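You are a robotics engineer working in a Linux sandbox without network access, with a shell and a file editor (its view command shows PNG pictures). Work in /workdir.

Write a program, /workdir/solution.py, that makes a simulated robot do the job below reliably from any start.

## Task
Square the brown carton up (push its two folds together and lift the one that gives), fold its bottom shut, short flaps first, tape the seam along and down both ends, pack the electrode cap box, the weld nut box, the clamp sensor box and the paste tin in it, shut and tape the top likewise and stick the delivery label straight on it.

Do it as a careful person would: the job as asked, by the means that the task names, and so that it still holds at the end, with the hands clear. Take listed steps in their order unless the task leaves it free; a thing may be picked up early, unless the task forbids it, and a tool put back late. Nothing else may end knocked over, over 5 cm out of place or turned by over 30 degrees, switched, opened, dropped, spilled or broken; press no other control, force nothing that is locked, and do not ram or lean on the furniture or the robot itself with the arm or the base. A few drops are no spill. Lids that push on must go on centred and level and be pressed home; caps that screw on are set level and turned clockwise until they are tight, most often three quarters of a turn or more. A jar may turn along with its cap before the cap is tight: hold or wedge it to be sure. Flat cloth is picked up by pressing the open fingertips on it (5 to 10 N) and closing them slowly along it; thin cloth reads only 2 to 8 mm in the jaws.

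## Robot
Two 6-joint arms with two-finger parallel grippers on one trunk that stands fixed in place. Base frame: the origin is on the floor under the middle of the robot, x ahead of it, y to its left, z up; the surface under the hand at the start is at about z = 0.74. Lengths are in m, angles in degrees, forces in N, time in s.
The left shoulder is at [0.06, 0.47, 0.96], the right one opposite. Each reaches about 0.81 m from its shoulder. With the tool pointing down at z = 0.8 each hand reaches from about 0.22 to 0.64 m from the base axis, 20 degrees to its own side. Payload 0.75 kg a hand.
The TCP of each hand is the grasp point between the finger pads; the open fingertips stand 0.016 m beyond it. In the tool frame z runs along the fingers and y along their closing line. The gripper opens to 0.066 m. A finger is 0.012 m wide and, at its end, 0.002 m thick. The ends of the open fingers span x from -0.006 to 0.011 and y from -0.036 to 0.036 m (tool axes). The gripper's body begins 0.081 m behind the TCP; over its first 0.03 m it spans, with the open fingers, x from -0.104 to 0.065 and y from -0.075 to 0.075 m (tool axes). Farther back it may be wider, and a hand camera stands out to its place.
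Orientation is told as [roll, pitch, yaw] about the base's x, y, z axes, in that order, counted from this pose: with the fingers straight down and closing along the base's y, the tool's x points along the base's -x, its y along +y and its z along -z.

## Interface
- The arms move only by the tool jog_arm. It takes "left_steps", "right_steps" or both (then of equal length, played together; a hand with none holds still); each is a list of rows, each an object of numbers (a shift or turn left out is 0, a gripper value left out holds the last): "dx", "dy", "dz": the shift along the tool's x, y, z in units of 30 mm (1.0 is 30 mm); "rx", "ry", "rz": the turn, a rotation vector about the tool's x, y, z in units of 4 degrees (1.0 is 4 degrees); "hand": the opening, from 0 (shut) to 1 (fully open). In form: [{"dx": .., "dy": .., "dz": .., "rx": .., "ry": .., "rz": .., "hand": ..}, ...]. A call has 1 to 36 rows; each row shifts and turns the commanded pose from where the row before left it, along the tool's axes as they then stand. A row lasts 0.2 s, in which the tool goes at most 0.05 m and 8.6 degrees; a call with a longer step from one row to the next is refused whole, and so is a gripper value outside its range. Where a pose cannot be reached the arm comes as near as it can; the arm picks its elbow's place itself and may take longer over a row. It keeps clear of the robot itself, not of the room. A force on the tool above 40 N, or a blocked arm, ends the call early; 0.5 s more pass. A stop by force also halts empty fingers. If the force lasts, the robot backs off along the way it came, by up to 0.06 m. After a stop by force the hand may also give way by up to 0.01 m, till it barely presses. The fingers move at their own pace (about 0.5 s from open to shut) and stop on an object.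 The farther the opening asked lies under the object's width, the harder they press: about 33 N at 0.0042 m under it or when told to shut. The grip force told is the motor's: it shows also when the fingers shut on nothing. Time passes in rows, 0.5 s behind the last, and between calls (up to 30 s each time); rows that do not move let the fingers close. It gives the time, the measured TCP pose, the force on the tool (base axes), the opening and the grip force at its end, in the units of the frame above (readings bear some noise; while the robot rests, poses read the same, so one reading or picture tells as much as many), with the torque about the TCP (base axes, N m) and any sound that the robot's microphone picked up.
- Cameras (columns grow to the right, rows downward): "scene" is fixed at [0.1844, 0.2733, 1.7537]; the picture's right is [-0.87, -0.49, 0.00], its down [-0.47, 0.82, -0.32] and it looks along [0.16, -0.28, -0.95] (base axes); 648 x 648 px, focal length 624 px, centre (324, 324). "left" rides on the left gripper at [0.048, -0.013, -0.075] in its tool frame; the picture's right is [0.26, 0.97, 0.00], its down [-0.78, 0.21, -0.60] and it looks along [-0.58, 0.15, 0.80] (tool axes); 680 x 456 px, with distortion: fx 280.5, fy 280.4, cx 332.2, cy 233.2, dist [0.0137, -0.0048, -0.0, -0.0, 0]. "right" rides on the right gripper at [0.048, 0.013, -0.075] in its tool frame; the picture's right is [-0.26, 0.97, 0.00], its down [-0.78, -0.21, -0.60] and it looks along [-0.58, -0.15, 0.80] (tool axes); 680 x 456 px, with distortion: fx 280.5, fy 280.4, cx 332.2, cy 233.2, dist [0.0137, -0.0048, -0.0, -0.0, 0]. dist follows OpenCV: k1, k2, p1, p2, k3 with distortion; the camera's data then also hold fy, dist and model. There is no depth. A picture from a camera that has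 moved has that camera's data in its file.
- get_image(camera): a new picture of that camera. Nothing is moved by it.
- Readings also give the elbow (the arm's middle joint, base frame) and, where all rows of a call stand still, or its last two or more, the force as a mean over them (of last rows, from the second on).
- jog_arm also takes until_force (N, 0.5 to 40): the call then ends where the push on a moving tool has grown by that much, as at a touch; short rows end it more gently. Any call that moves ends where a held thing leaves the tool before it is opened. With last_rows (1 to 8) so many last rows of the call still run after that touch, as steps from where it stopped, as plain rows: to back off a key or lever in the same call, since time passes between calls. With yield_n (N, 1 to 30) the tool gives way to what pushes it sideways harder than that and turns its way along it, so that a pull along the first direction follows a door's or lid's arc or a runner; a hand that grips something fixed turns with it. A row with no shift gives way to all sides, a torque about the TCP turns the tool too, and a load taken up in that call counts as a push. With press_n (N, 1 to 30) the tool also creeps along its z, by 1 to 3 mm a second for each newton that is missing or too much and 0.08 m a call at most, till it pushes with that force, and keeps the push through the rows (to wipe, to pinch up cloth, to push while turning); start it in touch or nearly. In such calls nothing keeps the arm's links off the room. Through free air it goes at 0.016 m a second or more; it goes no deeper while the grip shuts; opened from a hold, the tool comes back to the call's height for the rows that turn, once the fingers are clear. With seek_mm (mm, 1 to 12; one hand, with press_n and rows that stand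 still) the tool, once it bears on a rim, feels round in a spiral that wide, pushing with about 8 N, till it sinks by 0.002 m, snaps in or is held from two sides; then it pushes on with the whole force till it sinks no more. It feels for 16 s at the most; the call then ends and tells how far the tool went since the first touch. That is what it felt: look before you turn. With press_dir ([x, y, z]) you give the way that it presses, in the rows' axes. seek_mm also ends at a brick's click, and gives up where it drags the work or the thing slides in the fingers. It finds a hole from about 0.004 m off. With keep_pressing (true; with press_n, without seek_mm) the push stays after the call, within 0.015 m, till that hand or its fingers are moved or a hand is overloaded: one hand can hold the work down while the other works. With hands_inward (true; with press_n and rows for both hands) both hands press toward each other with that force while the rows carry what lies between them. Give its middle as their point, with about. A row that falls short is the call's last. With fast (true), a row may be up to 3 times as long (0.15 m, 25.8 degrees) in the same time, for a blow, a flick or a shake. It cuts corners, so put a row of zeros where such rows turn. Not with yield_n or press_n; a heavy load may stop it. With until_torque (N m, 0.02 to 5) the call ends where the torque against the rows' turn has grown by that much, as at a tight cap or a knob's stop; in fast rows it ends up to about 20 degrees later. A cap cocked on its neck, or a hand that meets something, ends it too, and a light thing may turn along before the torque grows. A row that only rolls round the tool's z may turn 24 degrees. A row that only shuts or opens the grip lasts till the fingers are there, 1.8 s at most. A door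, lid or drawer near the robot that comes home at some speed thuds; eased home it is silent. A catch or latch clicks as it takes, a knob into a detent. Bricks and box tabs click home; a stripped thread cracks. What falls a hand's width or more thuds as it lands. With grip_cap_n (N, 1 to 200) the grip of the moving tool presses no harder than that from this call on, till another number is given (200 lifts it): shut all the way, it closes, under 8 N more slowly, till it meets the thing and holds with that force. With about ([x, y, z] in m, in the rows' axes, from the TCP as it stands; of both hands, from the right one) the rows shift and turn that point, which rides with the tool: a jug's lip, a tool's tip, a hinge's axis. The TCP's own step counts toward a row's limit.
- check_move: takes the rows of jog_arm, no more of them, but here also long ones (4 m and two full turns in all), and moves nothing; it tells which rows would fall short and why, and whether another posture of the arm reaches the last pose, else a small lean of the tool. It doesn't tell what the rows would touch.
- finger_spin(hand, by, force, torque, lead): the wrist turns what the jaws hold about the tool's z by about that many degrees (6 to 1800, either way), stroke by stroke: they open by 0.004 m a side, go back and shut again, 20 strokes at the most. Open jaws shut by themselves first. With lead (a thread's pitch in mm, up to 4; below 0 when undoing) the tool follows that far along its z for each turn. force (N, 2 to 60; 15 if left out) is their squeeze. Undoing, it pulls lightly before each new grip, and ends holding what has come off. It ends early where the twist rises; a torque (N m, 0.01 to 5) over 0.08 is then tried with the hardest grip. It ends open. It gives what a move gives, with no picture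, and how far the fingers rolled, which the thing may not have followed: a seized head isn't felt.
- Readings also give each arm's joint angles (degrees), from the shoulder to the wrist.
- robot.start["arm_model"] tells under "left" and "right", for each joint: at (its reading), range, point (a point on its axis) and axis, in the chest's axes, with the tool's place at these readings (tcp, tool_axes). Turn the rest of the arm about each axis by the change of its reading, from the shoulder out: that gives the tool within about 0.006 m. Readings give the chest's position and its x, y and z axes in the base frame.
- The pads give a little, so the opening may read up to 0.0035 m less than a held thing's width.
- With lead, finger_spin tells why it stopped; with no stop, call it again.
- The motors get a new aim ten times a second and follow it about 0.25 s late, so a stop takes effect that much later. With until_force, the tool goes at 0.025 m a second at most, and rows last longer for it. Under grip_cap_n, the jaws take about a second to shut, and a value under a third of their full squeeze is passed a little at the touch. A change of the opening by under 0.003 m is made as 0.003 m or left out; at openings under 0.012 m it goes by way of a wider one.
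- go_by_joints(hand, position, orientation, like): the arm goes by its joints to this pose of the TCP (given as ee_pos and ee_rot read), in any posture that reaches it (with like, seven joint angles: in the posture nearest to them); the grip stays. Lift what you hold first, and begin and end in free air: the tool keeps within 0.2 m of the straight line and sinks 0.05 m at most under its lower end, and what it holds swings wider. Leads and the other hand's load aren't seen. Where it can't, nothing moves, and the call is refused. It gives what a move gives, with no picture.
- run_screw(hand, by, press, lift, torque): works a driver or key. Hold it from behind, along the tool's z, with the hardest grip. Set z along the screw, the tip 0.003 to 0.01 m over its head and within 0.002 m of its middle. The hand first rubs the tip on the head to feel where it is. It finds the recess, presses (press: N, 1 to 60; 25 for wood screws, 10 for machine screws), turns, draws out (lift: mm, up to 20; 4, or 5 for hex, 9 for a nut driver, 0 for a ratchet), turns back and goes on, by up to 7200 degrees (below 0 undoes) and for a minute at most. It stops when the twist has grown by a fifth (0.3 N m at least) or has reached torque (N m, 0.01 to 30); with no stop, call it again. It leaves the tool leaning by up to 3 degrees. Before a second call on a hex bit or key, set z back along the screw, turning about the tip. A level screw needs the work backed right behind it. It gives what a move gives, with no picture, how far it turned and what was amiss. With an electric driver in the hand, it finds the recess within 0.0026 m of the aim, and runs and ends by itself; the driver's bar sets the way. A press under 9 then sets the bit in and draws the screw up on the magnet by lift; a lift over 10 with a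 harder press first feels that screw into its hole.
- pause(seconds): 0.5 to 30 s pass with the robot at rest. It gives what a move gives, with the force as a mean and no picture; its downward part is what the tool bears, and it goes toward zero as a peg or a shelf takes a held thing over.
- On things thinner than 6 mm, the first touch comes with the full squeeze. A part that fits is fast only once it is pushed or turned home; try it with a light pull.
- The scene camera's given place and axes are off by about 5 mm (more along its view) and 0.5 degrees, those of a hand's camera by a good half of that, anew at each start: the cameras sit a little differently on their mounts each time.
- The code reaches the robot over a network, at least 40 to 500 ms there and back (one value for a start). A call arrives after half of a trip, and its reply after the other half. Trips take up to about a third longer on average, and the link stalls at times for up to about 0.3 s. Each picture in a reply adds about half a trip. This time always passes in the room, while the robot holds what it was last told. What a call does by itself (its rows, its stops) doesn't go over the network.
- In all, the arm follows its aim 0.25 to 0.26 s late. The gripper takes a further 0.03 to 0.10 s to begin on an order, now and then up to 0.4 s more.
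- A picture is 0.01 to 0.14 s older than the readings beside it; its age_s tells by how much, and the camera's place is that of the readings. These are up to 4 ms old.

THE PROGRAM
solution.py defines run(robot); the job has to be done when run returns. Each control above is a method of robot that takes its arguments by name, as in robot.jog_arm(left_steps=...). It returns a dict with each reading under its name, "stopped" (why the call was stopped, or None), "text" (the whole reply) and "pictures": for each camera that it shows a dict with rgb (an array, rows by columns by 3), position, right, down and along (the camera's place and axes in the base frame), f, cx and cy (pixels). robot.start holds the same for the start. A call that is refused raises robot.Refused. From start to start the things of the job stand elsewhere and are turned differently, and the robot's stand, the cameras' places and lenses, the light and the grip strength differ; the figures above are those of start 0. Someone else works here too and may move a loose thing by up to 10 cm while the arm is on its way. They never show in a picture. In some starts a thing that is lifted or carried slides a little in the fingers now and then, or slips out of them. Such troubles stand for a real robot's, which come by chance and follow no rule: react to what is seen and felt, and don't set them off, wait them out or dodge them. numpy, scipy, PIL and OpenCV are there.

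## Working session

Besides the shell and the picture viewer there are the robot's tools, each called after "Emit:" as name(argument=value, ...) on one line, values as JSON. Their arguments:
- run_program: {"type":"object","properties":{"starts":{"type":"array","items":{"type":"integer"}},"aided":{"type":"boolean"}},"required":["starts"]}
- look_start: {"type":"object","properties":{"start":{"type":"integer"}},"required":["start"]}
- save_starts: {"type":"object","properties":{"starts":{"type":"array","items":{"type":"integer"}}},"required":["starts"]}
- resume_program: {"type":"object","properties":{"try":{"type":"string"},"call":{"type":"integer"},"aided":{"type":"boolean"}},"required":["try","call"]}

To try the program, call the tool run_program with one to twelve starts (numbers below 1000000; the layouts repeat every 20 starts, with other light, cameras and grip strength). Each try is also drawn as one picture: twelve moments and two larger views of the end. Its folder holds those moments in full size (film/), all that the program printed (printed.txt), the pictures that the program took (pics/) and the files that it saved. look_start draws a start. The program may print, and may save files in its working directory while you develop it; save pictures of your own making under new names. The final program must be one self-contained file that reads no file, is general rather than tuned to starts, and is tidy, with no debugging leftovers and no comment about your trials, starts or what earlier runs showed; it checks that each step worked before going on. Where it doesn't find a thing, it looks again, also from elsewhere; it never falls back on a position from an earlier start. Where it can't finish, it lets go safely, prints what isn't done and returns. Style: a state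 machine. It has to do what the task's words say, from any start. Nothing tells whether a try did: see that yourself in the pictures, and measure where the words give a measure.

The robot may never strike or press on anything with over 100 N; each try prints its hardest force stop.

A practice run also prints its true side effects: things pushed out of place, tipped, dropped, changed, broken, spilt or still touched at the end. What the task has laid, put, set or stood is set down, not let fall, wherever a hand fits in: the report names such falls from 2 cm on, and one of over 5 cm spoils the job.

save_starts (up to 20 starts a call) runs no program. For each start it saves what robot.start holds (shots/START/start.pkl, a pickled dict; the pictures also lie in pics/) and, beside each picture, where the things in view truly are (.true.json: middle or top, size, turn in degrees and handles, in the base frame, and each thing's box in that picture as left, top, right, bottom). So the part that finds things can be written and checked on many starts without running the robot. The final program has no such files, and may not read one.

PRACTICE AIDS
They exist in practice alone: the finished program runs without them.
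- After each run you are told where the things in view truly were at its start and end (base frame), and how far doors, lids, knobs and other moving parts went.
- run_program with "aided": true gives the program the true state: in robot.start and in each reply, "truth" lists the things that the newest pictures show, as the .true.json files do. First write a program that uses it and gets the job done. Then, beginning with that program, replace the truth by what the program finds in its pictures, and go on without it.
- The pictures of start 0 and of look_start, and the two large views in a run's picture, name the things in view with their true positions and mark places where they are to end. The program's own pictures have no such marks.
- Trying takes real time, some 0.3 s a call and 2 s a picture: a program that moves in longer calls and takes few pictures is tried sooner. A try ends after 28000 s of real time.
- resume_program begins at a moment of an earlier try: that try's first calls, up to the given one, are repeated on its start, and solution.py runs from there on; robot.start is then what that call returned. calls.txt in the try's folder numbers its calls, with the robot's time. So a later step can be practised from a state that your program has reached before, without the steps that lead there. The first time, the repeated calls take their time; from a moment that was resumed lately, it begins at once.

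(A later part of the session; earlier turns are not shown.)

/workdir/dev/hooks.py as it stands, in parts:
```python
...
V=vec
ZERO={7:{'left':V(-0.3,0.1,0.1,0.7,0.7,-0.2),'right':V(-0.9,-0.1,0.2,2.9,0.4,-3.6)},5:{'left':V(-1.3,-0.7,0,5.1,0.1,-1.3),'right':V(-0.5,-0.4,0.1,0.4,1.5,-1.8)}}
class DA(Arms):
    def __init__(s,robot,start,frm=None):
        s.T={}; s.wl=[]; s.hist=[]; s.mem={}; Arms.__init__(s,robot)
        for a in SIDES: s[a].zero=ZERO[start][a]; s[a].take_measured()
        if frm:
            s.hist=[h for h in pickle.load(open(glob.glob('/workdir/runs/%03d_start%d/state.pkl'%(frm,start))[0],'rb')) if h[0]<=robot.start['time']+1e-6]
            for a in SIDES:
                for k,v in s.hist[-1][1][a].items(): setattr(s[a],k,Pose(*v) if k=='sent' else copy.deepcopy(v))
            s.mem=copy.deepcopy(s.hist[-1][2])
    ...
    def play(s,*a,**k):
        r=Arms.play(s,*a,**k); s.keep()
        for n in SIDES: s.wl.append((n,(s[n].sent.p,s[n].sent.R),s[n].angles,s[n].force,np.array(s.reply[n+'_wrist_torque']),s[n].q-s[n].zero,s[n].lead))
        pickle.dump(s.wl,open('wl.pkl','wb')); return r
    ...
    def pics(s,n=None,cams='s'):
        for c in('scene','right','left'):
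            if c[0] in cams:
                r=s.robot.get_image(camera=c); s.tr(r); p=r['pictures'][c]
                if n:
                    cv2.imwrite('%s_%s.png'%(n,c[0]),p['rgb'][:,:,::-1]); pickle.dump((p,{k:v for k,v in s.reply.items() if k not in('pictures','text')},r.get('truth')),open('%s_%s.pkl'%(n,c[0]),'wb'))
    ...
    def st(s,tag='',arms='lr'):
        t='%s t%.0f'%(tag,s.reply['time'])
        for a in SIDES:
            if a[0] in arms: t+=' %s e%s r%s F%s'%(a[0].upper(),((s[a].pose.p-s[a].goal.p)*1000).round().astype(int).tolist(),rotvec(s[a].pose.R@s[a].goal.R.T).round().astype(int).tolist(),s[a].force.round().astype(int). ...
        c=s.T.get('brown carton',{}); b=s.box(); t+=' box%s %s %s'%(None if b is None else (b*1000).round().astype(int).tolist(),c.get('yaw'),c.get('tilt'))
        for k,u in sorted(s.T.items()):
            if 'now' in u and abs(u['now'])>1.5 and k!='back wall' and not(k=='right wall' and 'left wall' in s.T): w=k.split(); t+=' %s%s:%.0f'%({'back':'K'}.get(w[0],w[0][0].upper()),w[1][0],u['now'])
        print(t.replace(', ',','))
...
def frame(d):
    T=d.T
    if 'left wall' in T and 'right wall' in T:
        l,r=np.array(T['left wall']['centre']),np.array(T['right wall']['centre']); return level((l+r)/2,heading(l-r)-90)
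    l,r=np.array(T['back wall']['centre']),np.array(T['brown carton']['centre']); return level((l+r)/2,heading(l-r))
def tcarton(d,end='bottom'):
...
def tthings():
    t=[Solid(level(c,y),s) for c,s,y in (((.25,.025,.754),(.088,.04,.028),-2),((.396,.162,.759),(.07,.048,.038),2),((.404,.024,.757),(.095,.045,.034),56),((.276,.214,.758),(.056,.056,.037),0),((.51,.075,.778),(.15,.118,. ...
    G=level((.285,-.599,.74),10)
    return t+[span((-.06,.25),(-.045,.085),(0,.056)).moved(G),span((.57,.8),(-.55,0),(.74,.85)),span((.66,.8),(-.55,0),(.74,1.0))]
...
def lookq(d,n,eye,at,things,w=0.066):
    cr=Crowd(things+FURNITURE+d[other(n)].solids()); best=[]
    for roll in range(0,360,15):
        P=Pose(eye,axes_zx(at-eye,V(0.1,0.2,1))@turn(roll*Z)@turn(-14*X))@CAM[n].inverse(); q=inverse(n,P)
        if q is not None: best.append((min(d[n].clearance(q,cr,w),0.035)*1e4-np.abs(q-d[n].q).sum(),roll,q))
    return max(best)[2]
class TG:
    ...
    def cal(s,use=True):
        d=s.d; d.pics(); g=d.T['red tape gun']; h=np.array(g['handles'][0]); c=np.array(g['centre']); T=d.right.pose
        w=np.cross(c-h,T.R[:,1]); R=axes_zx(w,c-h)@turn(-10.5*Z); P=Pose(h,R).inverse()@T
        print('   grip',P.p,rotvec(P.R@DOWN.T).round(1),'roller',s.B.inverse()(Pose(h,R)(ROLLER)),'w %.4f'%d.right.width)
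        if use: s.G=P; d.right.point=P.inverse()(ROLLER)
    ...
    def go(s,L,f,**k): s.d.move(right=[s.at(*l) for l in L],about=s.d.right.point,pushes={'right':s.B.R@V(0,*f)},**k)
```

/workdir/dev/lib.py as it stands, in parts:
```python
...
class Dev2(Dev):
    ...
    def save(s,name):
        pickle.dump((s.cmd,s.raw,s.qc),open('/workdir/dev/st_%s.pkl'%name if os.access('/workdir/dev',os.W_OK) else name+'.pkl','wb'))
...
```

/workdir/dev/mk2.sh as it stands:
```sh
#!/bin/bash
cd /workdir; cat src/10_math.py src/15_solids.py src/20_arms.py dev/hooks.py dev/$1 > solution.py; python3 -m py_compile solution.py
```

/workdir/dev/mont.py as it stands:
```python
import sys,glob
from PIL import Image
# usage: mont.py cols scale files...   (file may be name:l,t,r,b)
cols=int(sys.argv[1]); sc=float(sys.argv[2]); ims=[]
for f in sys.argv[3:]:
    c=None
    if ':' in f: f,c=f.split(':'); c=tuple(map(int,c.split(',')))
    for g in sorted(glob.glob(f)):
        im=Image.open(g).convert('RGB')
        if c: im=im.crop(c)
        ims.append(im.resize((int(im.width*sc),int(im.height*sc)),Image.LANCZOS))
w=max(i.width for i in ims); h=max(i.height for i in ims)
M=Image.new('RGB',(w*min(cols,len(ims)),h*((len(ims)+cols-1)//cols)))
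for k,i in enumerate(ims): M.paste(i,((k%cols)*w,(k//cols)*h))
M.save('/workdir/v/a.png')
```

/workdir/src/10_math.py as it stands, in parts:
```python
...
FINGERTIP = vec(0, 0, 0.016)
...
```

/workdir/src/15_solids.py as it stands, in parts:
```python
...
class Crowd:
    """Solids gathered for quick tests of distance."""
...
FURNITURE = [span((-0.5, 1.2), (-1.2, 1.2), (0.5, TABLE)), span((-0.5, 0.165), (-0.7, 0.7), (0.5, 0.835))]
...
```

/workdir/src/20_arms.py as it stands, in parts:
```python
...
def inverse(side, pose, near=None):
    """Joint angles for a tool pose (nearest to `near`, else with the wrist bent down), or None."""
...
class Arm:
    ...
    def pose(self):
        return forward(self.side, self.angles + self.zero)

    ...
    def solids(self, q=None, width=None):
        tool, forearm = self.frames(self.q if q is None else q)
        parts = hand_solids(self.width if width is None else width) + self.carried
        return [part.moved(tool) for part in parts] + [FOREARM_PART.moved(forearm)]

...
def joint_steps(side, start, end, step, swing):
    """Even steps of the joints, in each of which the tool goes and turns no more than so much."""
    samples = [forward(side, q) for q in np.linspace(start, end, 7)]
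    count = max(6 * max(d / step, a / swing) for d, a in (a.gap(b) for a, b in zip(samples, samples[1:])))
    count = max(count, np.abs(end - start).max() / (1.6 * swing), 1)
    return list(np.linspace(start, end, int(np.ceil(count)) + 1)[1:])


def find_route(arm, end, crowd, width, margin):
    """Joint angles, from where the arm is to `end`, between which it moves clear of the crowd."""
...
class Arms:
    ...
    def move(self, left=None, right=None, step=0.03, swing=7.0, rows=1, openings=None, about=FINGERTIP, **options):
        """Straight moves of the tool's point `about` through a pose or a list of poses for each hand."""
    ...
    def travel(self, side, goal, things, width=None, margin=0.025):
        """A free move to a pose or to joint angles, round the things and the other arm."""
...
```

Emit:
resume_program(try="043_start7", call=122, aided=true)

```text
start 7: the program ran to its end; ended at 217 s after 21 calls; force stops 0; side effects: spares gun is still touched; picture: runs/052_start7/film.png
truly, at the start (base frame, m): brown carton middle [0.335, -0.165, 0.742], turned -90.0 degrees; electrode cap box middle [0.25, 0.025, 0.754], turned -2.0 degrees; brown carton inside top [0.29, -0.165, 0.828], turned -90.0 degrees; weld nut box middle [0.396, 0.162, 0.759], turned -178.0 degrees; clamp sensor box middle [0.402, 0.024, 0.757], turned 55.0 degrees; paste tin middle [0.276, 0.214, 0.758], turned 58.0 degrees; delivery label middle [0.5, 0.075, 0.815], turned -90.0 degrees; brown carton back top flap middle [0.429, -0.335, 0.752], turned to 0.0 degrees (shut 90.0, open 0.0); brown carton back wall middle [0.335, -0.335, 0.752], turned to 178.0 degrees (shut 90.0, open 0.0); leaflet middle [0.669, -0.27, 0.873], turned -90.0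 degrees; brown carton front top flap middle [0.429, -0.165, 0.742], turned to 0.0 degrees (shut 90.0, open 0.0); brown carton left top flap middle [0.425, -0.13, 0.749], turned to 0.0 degrees (shut 90.0, open 0.0); brown carton left wall middle [0.335, -0.13, 0.749], turned to 2.0 degrees (shut 90.0, open 0.0); brown carton back bottom flap middle [0.241, -0.335, 0.752], turned to 0.0 degrees (shut 90.0, open 0.0); red tape gun middle [0.374, -0.566, 0.769], turned 10.0 degrees; brown carton front bottom flap middle [0.241, -0.165, 0.742], turned to 0.0 degrees (shut 90.0, open 0.0)
truly, at the end (base frame, m): brown carton middle [0.233, -0.198, 0.876], turned -88.0 degrees; brown carton inside top [0.32, -0.195, 0.921], turned -88.0 degrees; weld nut box middle [0.396, 0.162, 0.759], turned -178.0 degrees; clamp sensor box middle [0.404, 0.024, 0.757], turned 56.0 degrees; paste tin middle [0.276, 0.214, 0.758], turned 58.0 degrees; delivery label middle [0.5, 0.075, 0.815], turned -90.0 degrees; brown carton left bottom flap middle [0.317, -0.118, 0.923], turned to 90.0 degrees (shut 90.0, open 0.0); red tape gun middle [0.314, -0.146, 1.122], turned 174.0 degrees; brown carton left wall middle [0.317, -0.075, 0.876], turned to 89.1 degrees (shut 90.0, open 0.0); brown carton front bottom flap middle [0.277, -0.197, 0.927], turned to 90.2 degrees (shut 90.0, open 0.0); brown carton back bottom flap middle [0.364, -0.197, 0.927], turned to 90.2 degrees (shut 90.0, open 0.0); brown carton left top flap middle [0.317, -0.075, 0.787], turned to 0.0 degrees (shut 90.0, open 0.0); brown carton right bottom flap middle [0.323, -0.275, 0.923], turned to 90.0 degrees (shut 90.0, open 0.0); brown carton back wall middle [0.407, -0.195, 0.876], turned to 90.9 degrees (shut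 90.0, open 0.0); brown carton front top flap middle [0.234, -0.198, 0.783], turned to 1.1 degrees (shut 90.0, open 0.0); brown carton right wall middle [0.324, -0.319, 0.876], turned to 89.1 degrees (shut 90.0, open 0.0)
truly, parts that move: brown carton back top flap turns from 90 (shut) to 0 (open) degrees: 0 at the start, 0 to 0 on the way, 0 at the end; brown carton back wall turns from 90 (shut) to 0 (open) degrees: 178 at the start, 90.9 to 178 on the way, 90.9 at the end; brown carton front top flap turns from 90 (shut) to 0 (open) degrees: 0 at the start, 0 to 2.6 on the way, 1.1 at the end; brown carton left top flap turns from 90 (shut) to 0 (open) degrees: 0 at the start, 0 to 0 on the way, 0 at the end; brown carton left wall turns from 90 (shut) to 0 (open) degrees: 2 at the start, 2 to 89.1 on the way, 89.1 at the end; brown carton back bottom flap turns from 90 (shut) to 0 (open) degrees: 0 at the start, 0 to 90.3 on the way, 90.2 at the end; brown carton front bottom flap turns from 90 (shut) to 0 (open) degrees: 0 at the start, 0 to 90.3 on the way, 90.2 at the end; brown carton left bottom flap turns from 90 (shut) to 0 (open) degrees: 90 at the start, 90 to 90 on the way, 90 at the end
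   grip [ 0.0432 -0.0035 -0.0117] [ 0.  -2.2  0.1] roller [0.0008 0.0308 0.0658] w 0.0194
psi -15 [-3. 36. 65.] t200 R e[-1,0,-2] r[2,1,0] F[3,7,4] box[318,-197,876] -88.0 90 Kb:90 Fb:90 Ft:2 Lb:90 Lw:89 Rb:90
  NOTE heard: rip
  moved [-2. 56. 65.] t201 R e[-1,0,-4] r[2,0,0] F[0,-8,2] box[318,-197,876] -88.0 90 Kb:90 Fb:90 Ft:2 Lb:90 Lw:89 Rb:90
psi -25 [-4. 54. 64.] t203 R e[-1,1,-5] r[2,1,0] F[2,8,1] box[319,-196,876] -88.0 90 Kb:90 Fb:90 Ft:2 Lb:90 Lw:89 Rb:90
  NOTE heard: rip
  moved [ 1. 68. 64.] t205 R e[1,-3,-4] r[2,0,0] F[1,-10,2] box[321,-196,876] -88.0 90 Kb:90 Fb:90 Lb:90 Lw:89 Rb:90
psi -33 [-1. 67. 63.] t206 R e[0,-2,-4] r[1,1,0] F[1,7,1] box[320,-196,876] -88.0 90 Kb:90 Fb:90 Lb:90 Lw:89 Rb:90
  NOTE heard: rip
  moved [-2. 87. 64.] t208 R e[-1,-2,-6] r[2,1,0] F[0,-8,1] box[320,-196,877] -88.0 90 Kb:90 Fb:90 Lb:90 Lw:89 Rb:90
psi -41 [-4. 86. 65.] t209 R e[-2,2,0] r[0,0,1] F[2,9,5] box[320,-197,876] -88.0 90 Kb:90 Fb:90 Lb:90 Lw:89 Rb:90
  moved [ -1. 100.  63.] t210 R e[0,-2,-1] r[0,0,0] F[0,-9,7] box[320,-197,876] -88.0 90 Kb:90 Fb:90 Lb:90 Lw:89 Rb:90
   grip [ 0.0441 -0.0018 -0.0114] [ 0.  -1.5  1.1] roller [-0.0034  0.1024  0.068 ] w 0.0194
```

```bash
cd /workdir; R=runs/052_start7; python3 dev/mont.py 3 1.5 "$R/[a-f]_l.png:180,20,480,300"
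```

```text
(no output)
```

View /workdir/v/a.png

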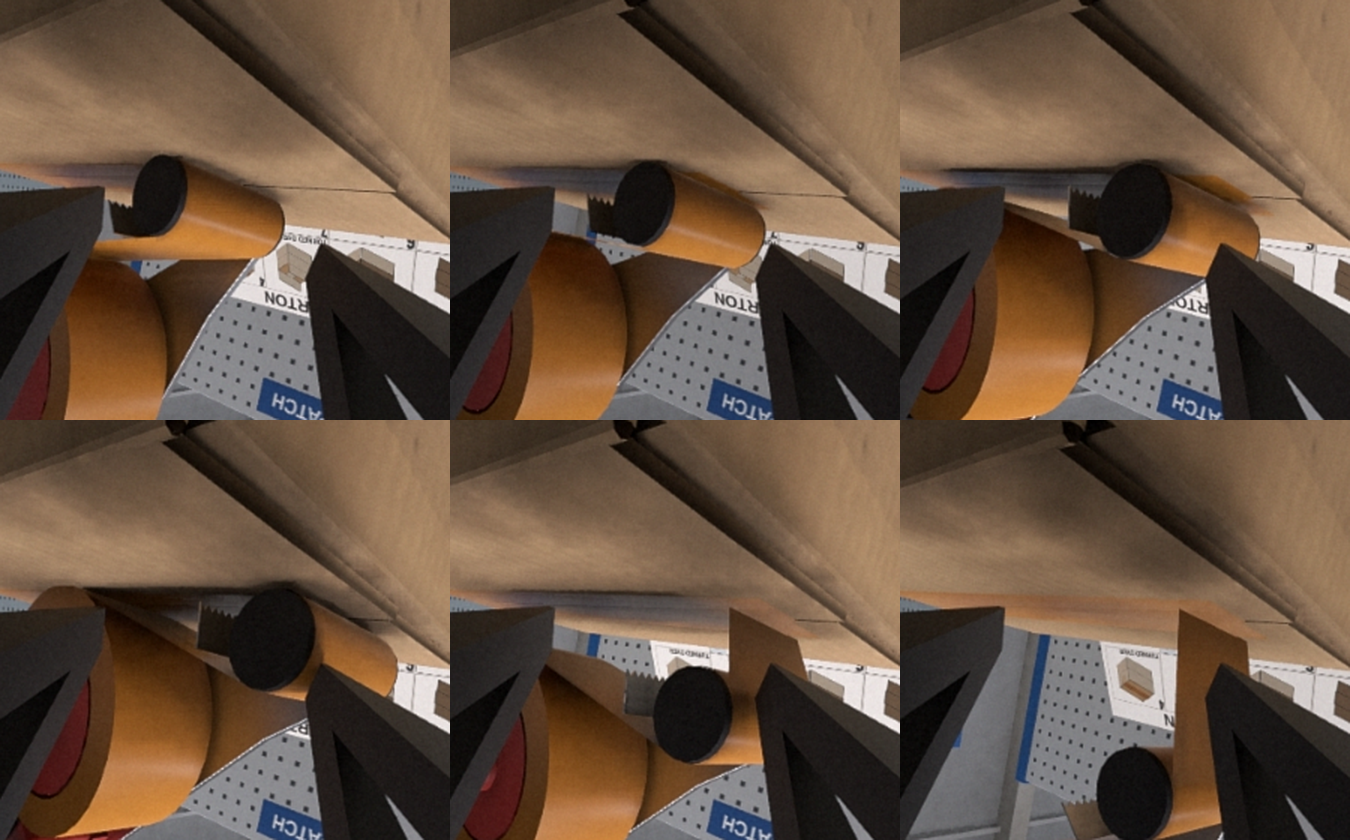

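```bash
cd /workdir; python3 - <<'E'
from PIL import Image
L=[('runs/046_start7/c_l.png',(255,140,405,240)),('runs/050_start7/c_l.png',(270,130,420,230)),('runs/046_start7/c_s.png',(280,260,430,360)),('runs/046_start7/c_s.png',(350,350,500,450)),('runs/050_start7/c_s.png',(280,270,430,370)),('runs/050_start7/c_s.png',(320,370,470,470))]
M=Image.new('RGB',(1350,1350))
for k,(f,c) in enumerate(L): M.paste(Image.open(f).crop(c).resize((675,450),Image.BICUBIC),(k%2*675,k//2*450))
M.save('v/a.png')
E
```

```text
(no output)
```

View /workdir/v/a.png

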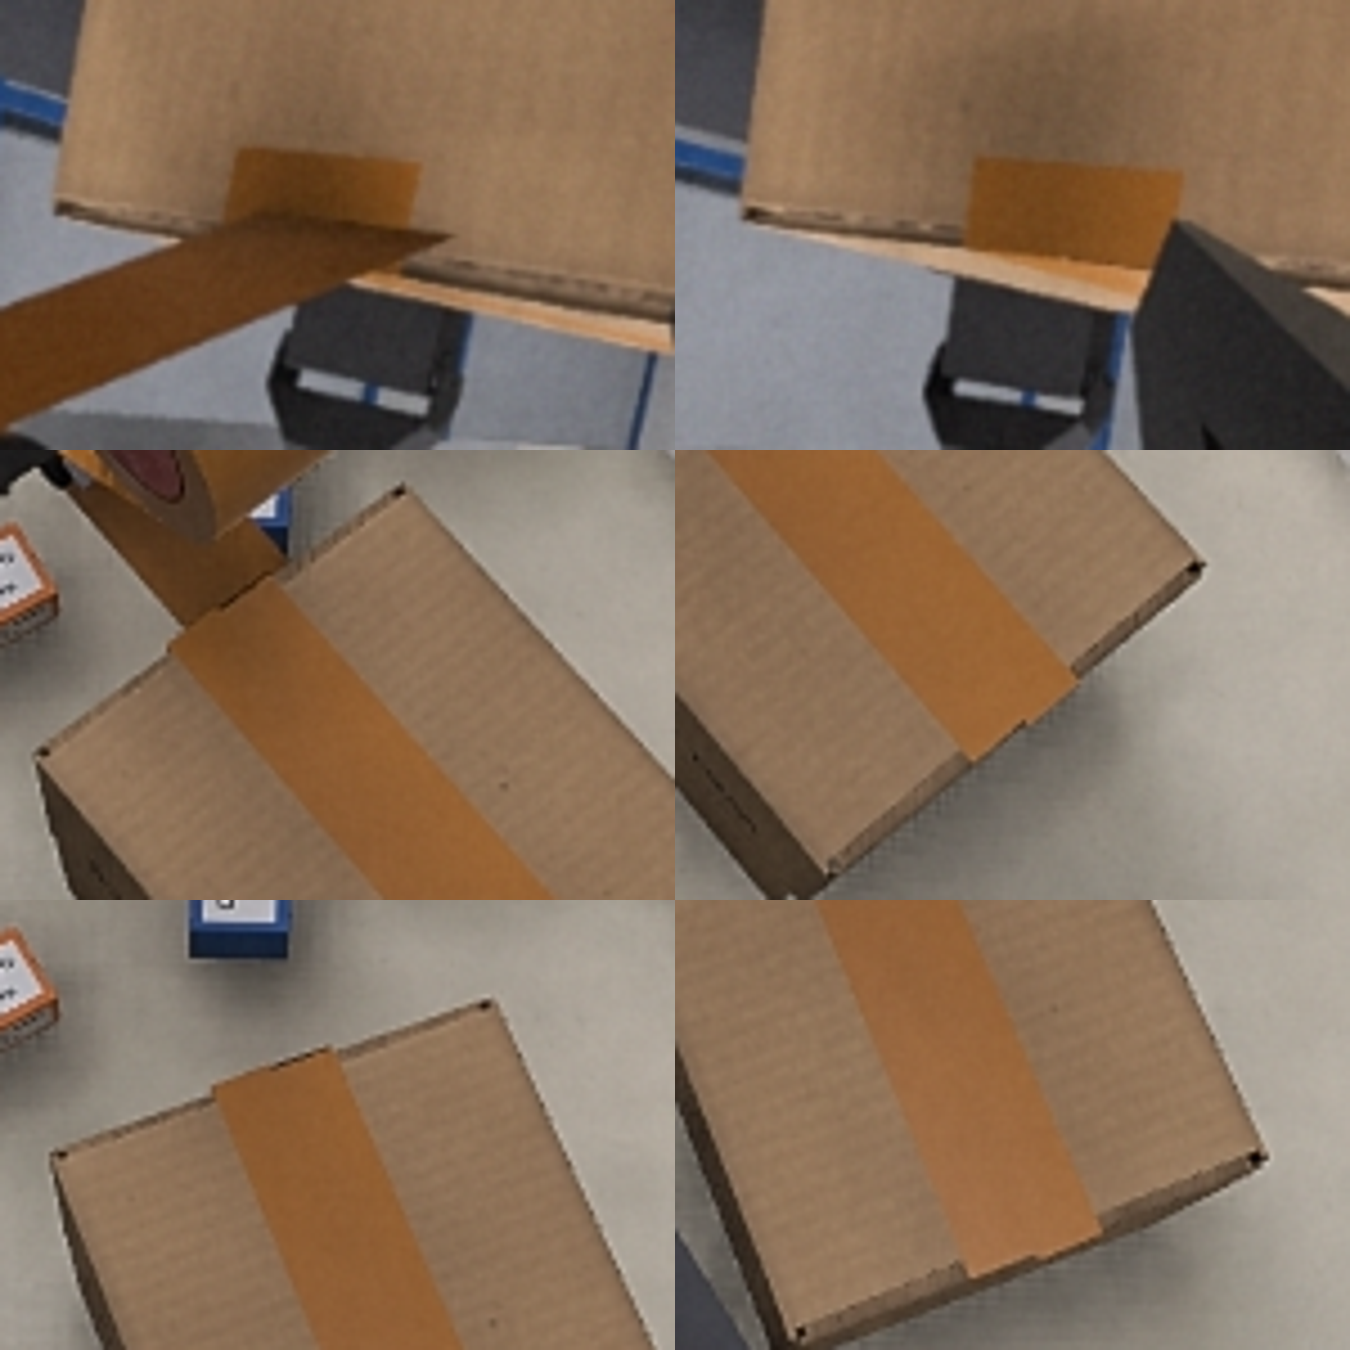

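```bash
cd /workdir; tail -16 runs/051_start7/calls.txt | tr '\n' ';'; cat > dev/e25.py <<'E'
def run(robot):
    d=DA(robot,7,51)
    d.pics(); B=frame(d); g=TG(d,B); g.cal(); W=tcarton(d).solids()+tthings()[:5]
    def rl(): return '%s'%((B.inverse()(d.right.pose(d.right.point))*1000).round())
    g.go([(0.145,0.0,55)],(0,0),step=0.004)
    d.move(left=d.left.goal,rows=2,pushes={'left':0*Z}); d.move(left=d.left.goal+Z*0.03,step=0.008)
    d.travel('left',lookq(d,'left',V(0.47,0.11,0.93),B(0,0.13,0.02),W),W,0.04,0.015); d.pics('a','l')
    g.go([(0.16,-0.02,45)],(0,0),step=0.006); d.st(rl(),'r'); d.pics('b','l')
    g.go([(0.16,-0.05,45)],(0,0),step=0.006); d.st(rl(),'r'); d.pics('c','l')
    g.go([(0.17,-0.05,25)],(0,0),step=0.006); d.st(rl(),'r'); d.pics('d','l')
    g.go([(0.185,-0.05,5)],(0,0),step=0.006); d.st(rl(),'r'); d.pics('e','l')
    g.go([(0.25,-0.03,5)],(0,0),step=0.01); d.st(rl(),'r'); d.pics('f','l')
E
dev/mk2.sh e25.py
```

```text
128 206.9 s jog_arm;129 207.2 s get_image;130 207.6 s get_image;131 209.2 s jog_arm;132 210.4 s jog_arm;133 211.6 s jog_arm;134 212.8 s jog_arm;135 213.2 s get_image;136 214.8 s jog_arm;137 216.0 s jog_arm;138 217.3 s jog_arm;139 218.5 s jog_arm;140 219.7 s jog_arm;141 221.2 s jog_arm;142 221.5 s get_image;143 221.9 s get_image;
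```

Emit:
resume_program(try="051_start7", call=134, aided=true)

```text
start 7: the program ran to its end; ended at 235 s after 17 calls; force stops 0; side effects: spares gun is still touched; picture: runs/053_start7/film.png
truly, at the start (base frame, m): brown carton middle [0.335, -0.165, 0.742], turned -90.0 degrees; electrode cap box middle [0.25, 0.025, 0.754], turned -2.0 degrees; brown carton inside top [0.29, -0.165, 0.828], turned -90.0 degrees; weld nut box middle [0.396, 0.162, 0.759], turned -178.0 degrees; clamp sensor box middle [0.402, 0.024, 0.757], turned 55.0 degrees; paste tin middle [0.276, 0.214, 0.758], turned 58.0 degrees; delivery label middle [0.5, 0.075, 0.815], turned -90.0 degrees; brown carton back top flap middle [0.429, -0.335, 0.752], turned to 0.0 degrees (shut 90.0, open 0.0); brown carton back wall middle [0.335, -0.335, 0.752], turned to 178.0 degrees (shut 90.0, open 0.0); leaflet middle [0.669, -0.27, 0.873], turned -90.0 degrees; brown carton front top flap middle [0.429, -0.165, 0.742], turned to 0.0 degrees (shut 90.0, open 0.0); brown carton left top flap middle [0.425, -0.13, 0.749], turned to 0.0 degrees (shut 90.0, open 0.0); brown carton left wall middle [0.335, -0.13, 0.749], turned to 2.0 degrees (shut 90.0, open 0.0); brown carton back bottom flap middle [0.241, -0.335, 0.752], turned to 0.0 degrees (shut 90.0, open 0.0); red tape gun middle [0.374, -0.566, 0.769], turned 10.0 degrees; brown carton front bottom flap middle [0.241, -0.165, 0.742], turned to 0.0 degrees (shut 90.0, open 0.0)
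truly, at the end (base frame, m): brown carton middle [0.308, -0.25, 0.876], turned -72.0 degrees; electrode cap box middle [0.25, 0.025, 0.754], turned -2.0 degrees; brown carton inside top [0.391, -0.224, 0.921], turned -72.0 degrees; weld nut box middle [0.396, 0.162, 0.759], turned -178.0 degrees; clamp sensor box middle [0.404, 0.024, 0.757], turned 56.0 degrees; paste tin middle [0.276, 0.214, 0.758], turned 58.0 degrees; delivery label middle [0.5, 0.075, 0.815], turned -90.0 degrees; red tape gun middle [0.316, 0.015, 0.991], turned -86.0 degrees; brown carton left wall middle [0.354, -0.109, 0.876], turned to 89.1 degrees (shut 90.0, open 0.0); brown carton left bottom flap middle [0.367, -0.15, 0.923], turned to 89.9 degrees (shut 90.0, open 0.0); label feeder middle [0.526, 0.075, 0.777], turned -90.0 degrees; brown carton left top flap middle [0.354, -0.109, 0.787], turned to 0.0 degrees (shut 90.0, open 0.0); brown carton back bottom flap middle [0.433, -0.213, 0.927], turned to 90.1 degrees (shut 90.0, open 0.0); brown carton back wall middle [0.474, -0.2, 0.876], turned to 90.9 degrees (shut 90.0, open 0.0); brown carton front bottom flap middle [0.349, -0.237, 0.927], turned to 90.2 degrees (shut 90.0, open 0.0); brown carton back top flap middle [0.474, -0.2, 0.783], turned to 0.7 degrees (shut 90.0, open 0.0)
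truly, parts that move: brown carton back top flap turns from 90 (shut) to 0 (open) degrees: 0 at the start, -0.2 to 0.7 on the way, 0.7 at the end; brown carton back wall turns from 90 (shut) to 0 (open) degrees: 178 at the start, 90.9 to 178 on the way, 90.9 at the end; brown carton front top flap turns from 90 (shut) to 0 (open) degrees: 0 at the start, 0 to 1.6 on the way, 1 at the end; brown carton left top flap turns from 90 (shut) to 0 (open) degrees: 0 at the start, 0 to 0 on the way, 0 at the end; brown carton left wall turns from 90 (shut) to 0 (open) degrees: 2 at the start, 2 to 89.1 on the way, 89.1 at the end; brown carton back bottom flap turns from 90 (shut) to 0 (open) degrees: 0 at the start, 0 to 90.3 on the way, 90.1 at the end; brown carton front bottom flap turns from 90 (shut) to 0 (open) degrees: 0 at the start, 0 to 90.3 on the way, 90.2 at the end; brown carton left bottom flap turns from 90 (shut) to 0 (open) degrees: 90 at the start, 89.9 to 90 on the way, 89.9 at the end
   grip [ 0.0392 -0.0024 -0.0113] [ 0.  -2.4  1.3] roller [ 0.0007  0.1357 -0.0121] w 0.0197
  NOTE heard: snap
[ -3. 164. -25.] t225 R e[-2,1,-3] r[1,0,0] F[1,26,-9] box[382,-186,876] -74.0 90 Kb:90 Fb:90 Lb:90 Lw:89
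[ -2. 163. -55.] t228 R e[-2,0,-3] r[1,0,0] F[0,7,-2] box[382,-186,876] -74.0 90 Kb:90 Fb:90 Lb:90 Lw:89
[ -2. 173. -51.] t230 R e[-3,1,0] r[1,0,0] F[1,19,-8] box[384,-198,876] -74.0 90 Kb:90 Fb:90 Lb:90 Lw:89
[ -2. 188. -51.] t232 R e[-2,1,-1] r[0,0,0] F[2,17,-9] box[391,-224,876] -72.0 90 Kb:90 Fb:90 Lb:90 Lw:89
[ -1. 249. -31.] t234 R e[0,-1,-1] r[0,0,0] F[-1,-17,-3] box[391,-225,876] -72.0 90 Kb:90 Fb:90 Lb:90 Lw:89
```

```bash
cd /workdir; R=runs/053_start7; python3 dev/mont.py 3 1.5 "$R/[a-f]_l.png:150,0,450,280"
```

```text
(no output)
```

View /workdir/v/a.png

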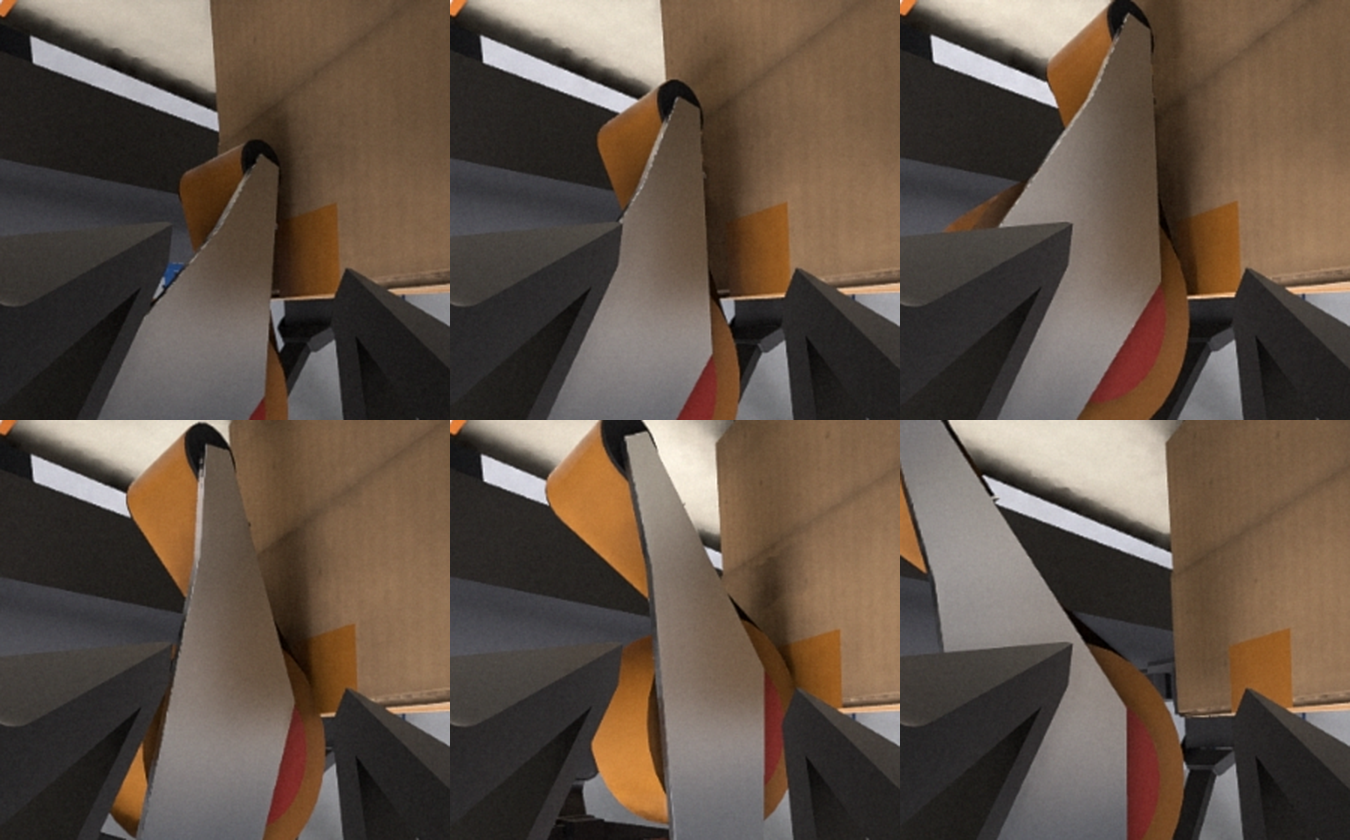

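```bash
cd /workdir; cat > dev/e25.py <<'E'
def run(robot):
    d=DA(robot,7,51)
    d.pics(); B=frame(d); g=TG(d,B); g.cal(); W=tcarton(d).solids()+tthings()[:5]
    def rl(): return '%s'%((B.inverse()(d.right.pose(d.right.point))*1000).round())
    g.go([(0.145,0.0,55)],(0,0),step=0.004); d.st(rl())
    d.move(left=d.left.goal,rows=2,pushes={'left':0*Z}); d.st('rel')
    for k in range(3): d.move(left=d.left.goal+Z*0.01,step=0.008); d.st('lift')
    d.pics('a','s')
    arm=d.left; end=lookq(d,'left',V(0.47,0.11,0.93),B(0,0.13,0.02),W)
    stops=find_route(arm,end,Crowd(W+FURNITURE+d.right.solids()),0.0,0.015); print(np.array(stops).round())
    path=[q for a,b in zip(stops,stops[1:]) for q in joint_steps('left',a,b,0.04,7.5)]
    for i in range(0,len(path),3):
        d.play({'left':path[i:i+3]}); d.st('%d %s'%(i,arm.pose(FINGERTIP).round(3)),'l')
E
dev/mk2.sh e25.py; sed -i "s/        for k,u in sorted(s.T.items()):/        for k,u in sorted(s.T.items() if s.flaps else []):/; s/^class DA(Arms):/class DA(Arms):\n    flaps=True/" dev/hooks.py; sed -i 's/    d=DA(robot,7,51)/    d=DA(robot,7,51); d.flaps=False/' dev/e25.py; dev/mk2.sh e25.py
```

```text
(no output)
```

Emit:
resume_program(try="051_start7", call=134, aided=true)

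```text
start 7: the program ran to its end; ended at 228 s after 13 calls; force stops 0; side effects: spares gun is still touched; picture: runs/054_start7/film.png
truly, at the start (base frame, m): brown carton middle [0.335, -0.165, 0.742], turned -90.0 degrees; electrode cap box middle [0.25, 0.025, 0.754], turned -2.0 degrees; brown carton inside top [0.29, -0.165, 0.828], turned -90.0 degrees; weld nut box middle [0.396, 0.162, 0.759], turned -178.0 degrees; clamp sensor box middle [0.402, 0.024, 0.757], turned 55.0 degrees; paste tin middle [0.276, 0.214, 0.758], turned 58.0 degrees; delivery label middle [0.5, 0.075, 0.815], turned -90.0 degrees; brown carton back top flap middle [0.429, -0.335, 0.752], turned to 0.0 degrees (shut 90.0, open 0.0); brown carton back wall middle [0.335, -0.335, 0.752], turned to 178.0 degrees (shut 90.0, open 0.0); leaflet middle [0.669, -0.27, 0.873], turned -90.0 degrees; brown carton front top flap middle [0.429, -0.165, 0.742], turned to 0.0 degrees (shut 90.0, open 0.0); brown carton left top flap middle [0.425, -0.13, 0.749], turned to 0.0 degrees (shut 90.0, open 0.0); brown carton left wall middle [0.335, -0.13, 0.749], turned to 2.0 degrees (shut 90.0, open 0.0); brown carton back bottom flap middle [0.241, -0.335, 0.752], turned to 0.0 degrees (shut 90.0, open 0.0); red tape gun middle [0.374, -0.566, 0.769], turned 10.0 degrees; brown carton front bottom flap middle [0.241, -0.165, 0.742], turned to 0.0 degrees (shut 90.0, open 0.0)
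truly, at the end (base frame, m): brown carton middle [0.303, -0.201, 0.876], turned -75.0 degrees; electrode cap box middle [0.25, 0.025, 0.754], turned -2.0 degrees; brown carton inside top [0.387, -0.178, 0.921], turned -75.0 degrees; weld nut box middle [0.396, 0.162, 0.759], turned -178.0 degrees; clamp sensor box middle [0.404, 0.024, 0.757], turned 56.0 degrees; paste tin middle [0.276, 0.214, 0.758], turned 58.0 degrees; delivery label middle [0.5, 0.075, 0.815], turned -90.0 degrees; red tape gun middle [0.316, 0.034, 0.996], turned -88.0 degrees; brown carton left wall middle [0.355, -0.061, 0.876], turned to 89.1 degrees (shut 90.0, open 0.0); brown carton left bottom flap middle [0.366, -0.103, 0.923], turned to 89.9 degrees (shut 90.0, open 0.0); brown carton left top flap middle [0.355, -0.061, 0.787], turned to 0.0 degrees (shut 90.0, open 0.0); label feeder middle [0.526, 0.075, 0.777], turned -90.0 degrees; brown carton back bottom flap middle [0.43, -0.168, 0.927], turned to 90.1 degrees (shut 90.0, open 0.0); brown carton back wall middle [0.471, -0.157, 0.876], turned to 90.9 degrees (shut 90.0, open 0.0); brown carton front bottom flap middle [0.345, -0.189, 0.927], turned to 90.2 degrees (shut 90.0, open 0.0); brown carton back top flap middle [0.471, -0.157, 0.783], turned to 0.6 degrees (shut 90.0, open 0.0)
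truly, parts that move: brown carton back top flap turns from 90 (shut) to 0 (open) degrees: 0 at the start, 0 to 0.6 on the way, 0.6 at the end; brown carton back wall turns from 90 (shut) to 0 (open) degrees: 178 at the start, 90.9 to 178 on the way, 90.9 at the end; brown carton front top flap turns from 90 (shut) to 0 (open) degrees: 0 at the start, 0 to 0 on the way, 0 at the end; brown carton left top flap turns from 90 (shut) to 0 (open) degrees: 0 at the start, 0 to 0 on the way, 0 at the end; brown carton left wall turns from 90 (shut) to 0 (open) degrees: 2 at the start, 2 to 89.1 on the way, 89.1 at the end; brown carton back bottom flap turns from 90 (shut) to 0 (open) degrees: 0 at the start, 0 to 90.2 on the way, 90.1 at the end; brown carton front bottom flap turns from 90 (shut) to 0 (open) degrees: 0 at the start, 0 to 90.2 on the way, 90.2 at the end; brown carton left bottom flap turns from 90 (shut) to 0 (open) degrees: 90 at the start, 89.9 to 90 on the way, 89.9 at the end
   grip [ 0.0392 -0.0024 -0.0113] [ 0.  -2.4  1.3] roller [ 0.0007  0.1357 -0.0121] w 0.0197
[ -0. 145.  -3.] t215 L e[4,3,-4] r[1,1,1] F[-2,3,19] R e[1,-2,0] r[1,0,0] F[3,27,-8] box[321,-197,876] -88.0 90
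rel t216 L e[5,3,-3] r[0,1,1] F[-2,4,2] R e[1,-2,-1] r[1,0,0] F[3,28,-8] box[322,-198,877] -88.0 90
lift t218 L e[1,1,-3] r[0,0,0] F[2,-3,-8] R e[1,-2,0] r[1,0,0] F[3,26,-9] box[317,-199,888] -88.0 91
lift t219 L e[1,1,-5] r[1,0,0] F[8,-9,-8] R e[1,-2,0] r[1,0,0] F[3,23,-8] box[317,-199,897] -88.0 91
lift t220 L e[1,1,-4] r[1,0,0] F[4,-3,-7] R e[1,-3,0] r[1,0,0] F[2,22,-9] box[316,-198,907] -89.0 91
[[  44.   58.   35.   66.   77.   -3.]
 [  33.   46.   61.   59.   86. -126.]]
0 [ 0.385 -0.082  0.951] t222 L e[-5,-3,-2] r[0,1,0] F[21,-21,-4] box[330,-181,899] -87.0 85
  NOTE heard: snap
3 [ 0.392 -0.058  0.946] t224 L e[-6,-5,2] r[0,0,0] F[20,-20,-4] box[364,-169,902] -75.0 85
6 [ 0.401 -0.025  0.937] t225 L e[0,1,0] r[0,0,0] F[12,-11,-4] box[387,-179,876] -75.0 90
9 [0.404 0.003 0.93 ] t226 L e[0,0,-1] r[0,0,0] F[18,-14,-3] box[387,-179,876] -75.0 90
12 [0.403 0.031 0.926] t228 L e[0,0,1] r[0,0,0] F[17,-11,-5] box[387,-179,876] -75.0 90
```

```bash
cd /workdir; R=runs/054_start7; python3 dev/mont.py 2 4.5 "$R/a_s.png:280,190,430,330" "runs/051_start7/b_s.png:280,190,430,330"
```

```text
(no output)
```

View /workdir/v/a.png

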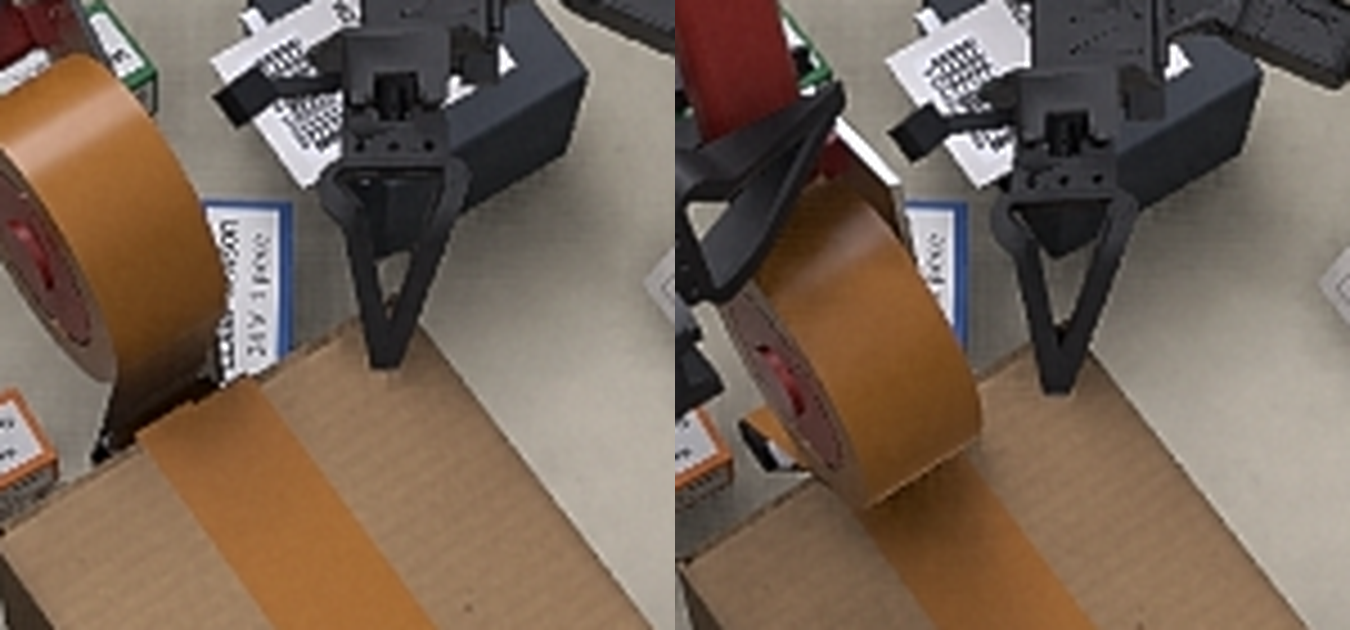

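```bash
cd /workdir; cat > dev/e26.py <<'E'
def run(robot):
    d=DA(robot,7,51); d.flaps=False
    d.pics(); B=frame(d); g=TG(d,B); g.cal(); W=tcarton(d).solids()+tthings()[:5]
    def rl(): return '%s'%((B.inverse()(d.right.pose(d.right.point))*1000).round())
    print(d.left.width)
    for L in ((0.142,-0.005,55),(0.142,-0.025,55),(0.142,-0.045,55),(0.144,-0.06,52),(0.17,-0.04,40),(0.2,-0.02,30),(0.22,0.03,10),(0.24,0.07,0),(0.26,0.11,-10),(0.28,0.15,-20),(0.30,0.19,-20)):
        g.go([L],(0,0),step=0.008); d.st(rl(),'r')
    d.pics('a','s')
E
dev/mk2.sh e26.py
```

```text
(no output)
```

Emit:
resume_program(try="051_start7", call=134, aided=true)

```text
start 7: the program ran to its end; ended at 234 s after 14 calls; force stops 0; side effects: spares back bottom is still touched; spares gun is still touched; picture: runs/055_start7/film.png
truly, at the start (base frame, m): brown carton middle [0.335, -0.165, 0.742], turned -90.0 degrees; electrode cap box middle [0.25, 0.025, 0.754], turned -2.0 degrees; brown carton inside top [0.29, -0.165, 0.828], turned -90.0 degrees; weld nut box middle [0.396, 0.162, 0.759], turned -178.0 degrees; clamp sensor box middle [0.402, 0.024, 0.757], turned 55.0 degrees; paste tin middle [0.276, 0.214, 0.758], turned 58.0 degrees; delivery label middle [0.5, 0.075, 0.815], turned -90.0 degrees; brown carton back top flap middle [0.429, -0.335, 0.752], turned to 0.0 degrees (shut 90.0, open 0.0); brown carton back wall middle [0.335, -0.335, 0.752], turned to 178.0 degrees (shut 90.0, open 0.0); leaflet middle [0.669, -0.27, 0.873], turned -90.0 degrees; brown carton front top flap middle [0.429, -0.165, 0.742], turned to 0.0 degrees (shut 90.0, open 0.0); brown carton left top flap middle [0.425, -0.13, 0.749], turned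 to 0.0 degrees (shut 90.0, open 0.0); brown carton left wall middle [0.335, -0.13, 0.749], turned to 2.0 degrees (shut 90.0, open 0.0); brown carton back bottom flap middle [0.241, -0.335, 0.752], turned to 0.0 degrees (shut 90.0, open 0.0); red tape gun middle [0.374, -0.566, 0.769], turned 10.0 degrees; brown carton front bottom flap middle [0.241, -0.165, 0.742], turned to 0.0 degrees (shut 90.0, open 0.0)
truly, at the end (base frame, m): brown carton middle [0.234, -0.199, 0.877], turned -88.0 degrees; electrode cap box middle [0.25, 0.025, 0.754], turned -2.0 degrees; brown carton inside top [0.321, -0.196, 0.921], turned -88.0 degrees; weld nut box middle [0.396, 0.162, 0.759], turned -178.0 degrees; clamp sensor box middle [0.404, 0.024, 0.757], turned 56.0 degrees; paste tin middle [0.276, 0.214, 0.758], turned 58.0 degrees; delivery label middle [0.5, 0.075, 0.815], turned -90.0 degrees; red tape gun middle [0.314, 0.007, 1.183], turned 91.0 degrees; brown carton left bottom flap middle [0.318, -0.119, 0.923], turned to 89.9 degrees (shut 90.0, open 0.0); brown carton left wall middle [0.317, -0.076, 0.876], turned to 89.1 degrees (shut 90.0, open 0.0); brown carton back bottom flap middle [0.365, -0.197, 0.927], turned to 90.1 degrees (shut 90.0, open 0.0); brown carton back wall middle [0.408, -0.196, 0.876], turned to 90.9 degrees (shut 90.0, open 0.0); brown carton front bottom flap middle [0.278, -0.198, 0.927], turned to 90.1 degrees (shut 90.0, open 0.0); brown carton left top flap middle [0.317, -0.076, 0.786], turned to 0.0 degrees (shut 90.0, open 0.0); brown carton back top flap middle [0.408, -0.196, 0.783], turned to 0.4 degrees (shut 90.0, open 0.0); brown carton right bottom flap middle [0.325, -0.276, 0.923], turned to 89.9 degrees (shut 90.0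, open 0.0)
truly, parts that move: brown carton back top flap turns from 90 (shut) to 0 (open) degrees: 0 at the start, 0 to 0.4 on the way, 0.4 at the end; brown carton back wall turns from 90 (shut) to 0 (open) degrees: 178 at the start, 90.9 to 178 on the way, 90.9 at the end; brown carton front top flap turns from 90 (shut) to 0 (open) degrees: 0 at the start, 0 to 0 on the way, 0 at the end; brown carton left top flap turns from 90 (shut) to 0 (open) degrees: 0 at the start, 0 to 0 on the way, 0 at the end; brown carton left wall turns from 90 (shut) to 0 (open) degrees: 2 at the start, 2 to 89.1 on the way, 89.1 at the end; brown carton back bottom flap turns from 90 (shut) to 0 (open) degrees: 0 at the start, 0 to 90.2 on the way, 90.1 at the end; brown carton front bottom flap turns from 90 (shut) to 0 (open) degrees: 0 at the start, 0 to 90.2 on the way, 90.1 at the end; brown carton left bottom flap turns from 90 (shut) to 0 (open) degrees: 90 at the start, 89.9 to 90 on the way, 89.9 at the end
   grip [ 0.0392 -0.0024 -0.0113] [ 0.  -2.4  1.3] roller [ 0.0007  0.1357 -0.0121] w 0.0197
0.0
[  1. 141. -10.] t215 R e[2,-3,-3] r[1,0,0] F[2,20,-9] box[321,-197,876] -88.0 90
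[ -1. 143. -29.] t217 R e[1,-2,-1] r[1,0,0] F[-1,0,0] box[321,-197,876] -88.0 90
[  0. 143. -47.] t218 R e[1,-2,0] r[1,0,0] F[1,4,-1] box[321,-197,876] -88.0 90
[ -0. 146. -63.] t219 R e[0,-1,0] r[1,0,0] F[1,25,-11] box[321,-197,876] -88.0 90
[ -1. 172. -43.] t221 R e[-1,0,-1] r[1,0,0] F[1,15,-8] box[321,-198,876] -88.0 90
[ -1. 202. -24.] t223 R e[-1,0,-3] r[0,0,0] F[1,4,-12] box[321,-198,876] -88.0 90
  NOTE heard: snap
[ -3. 222.  27.] t225 R e[-2,1,-3] r[0,0,0] F[3,21,-5] box[321,-198,876] -88.0 90
[ -1. 240.  68.] t228 R e[-1,0,-2] r[0,0,0] F[1,21,-3] box[321,-198,876] -88.0 90
[ -3. 260. 107.] t230 R e[-2,1,-3] r[0,0,0] F[2,20,-3] box[321,-198,876] -88.0 90
[ -3. 279. 143.] t232 R e[-1,1,-6] r[-1,0,0] F[1,8,-6] box[321,-198,876] -88.0 90
[ -0. 297. 188.] t234 R e[0,-1,-1] r[-1,0,0] F[-1,-18,-12] box[321,-198,876] -88.0 90
```

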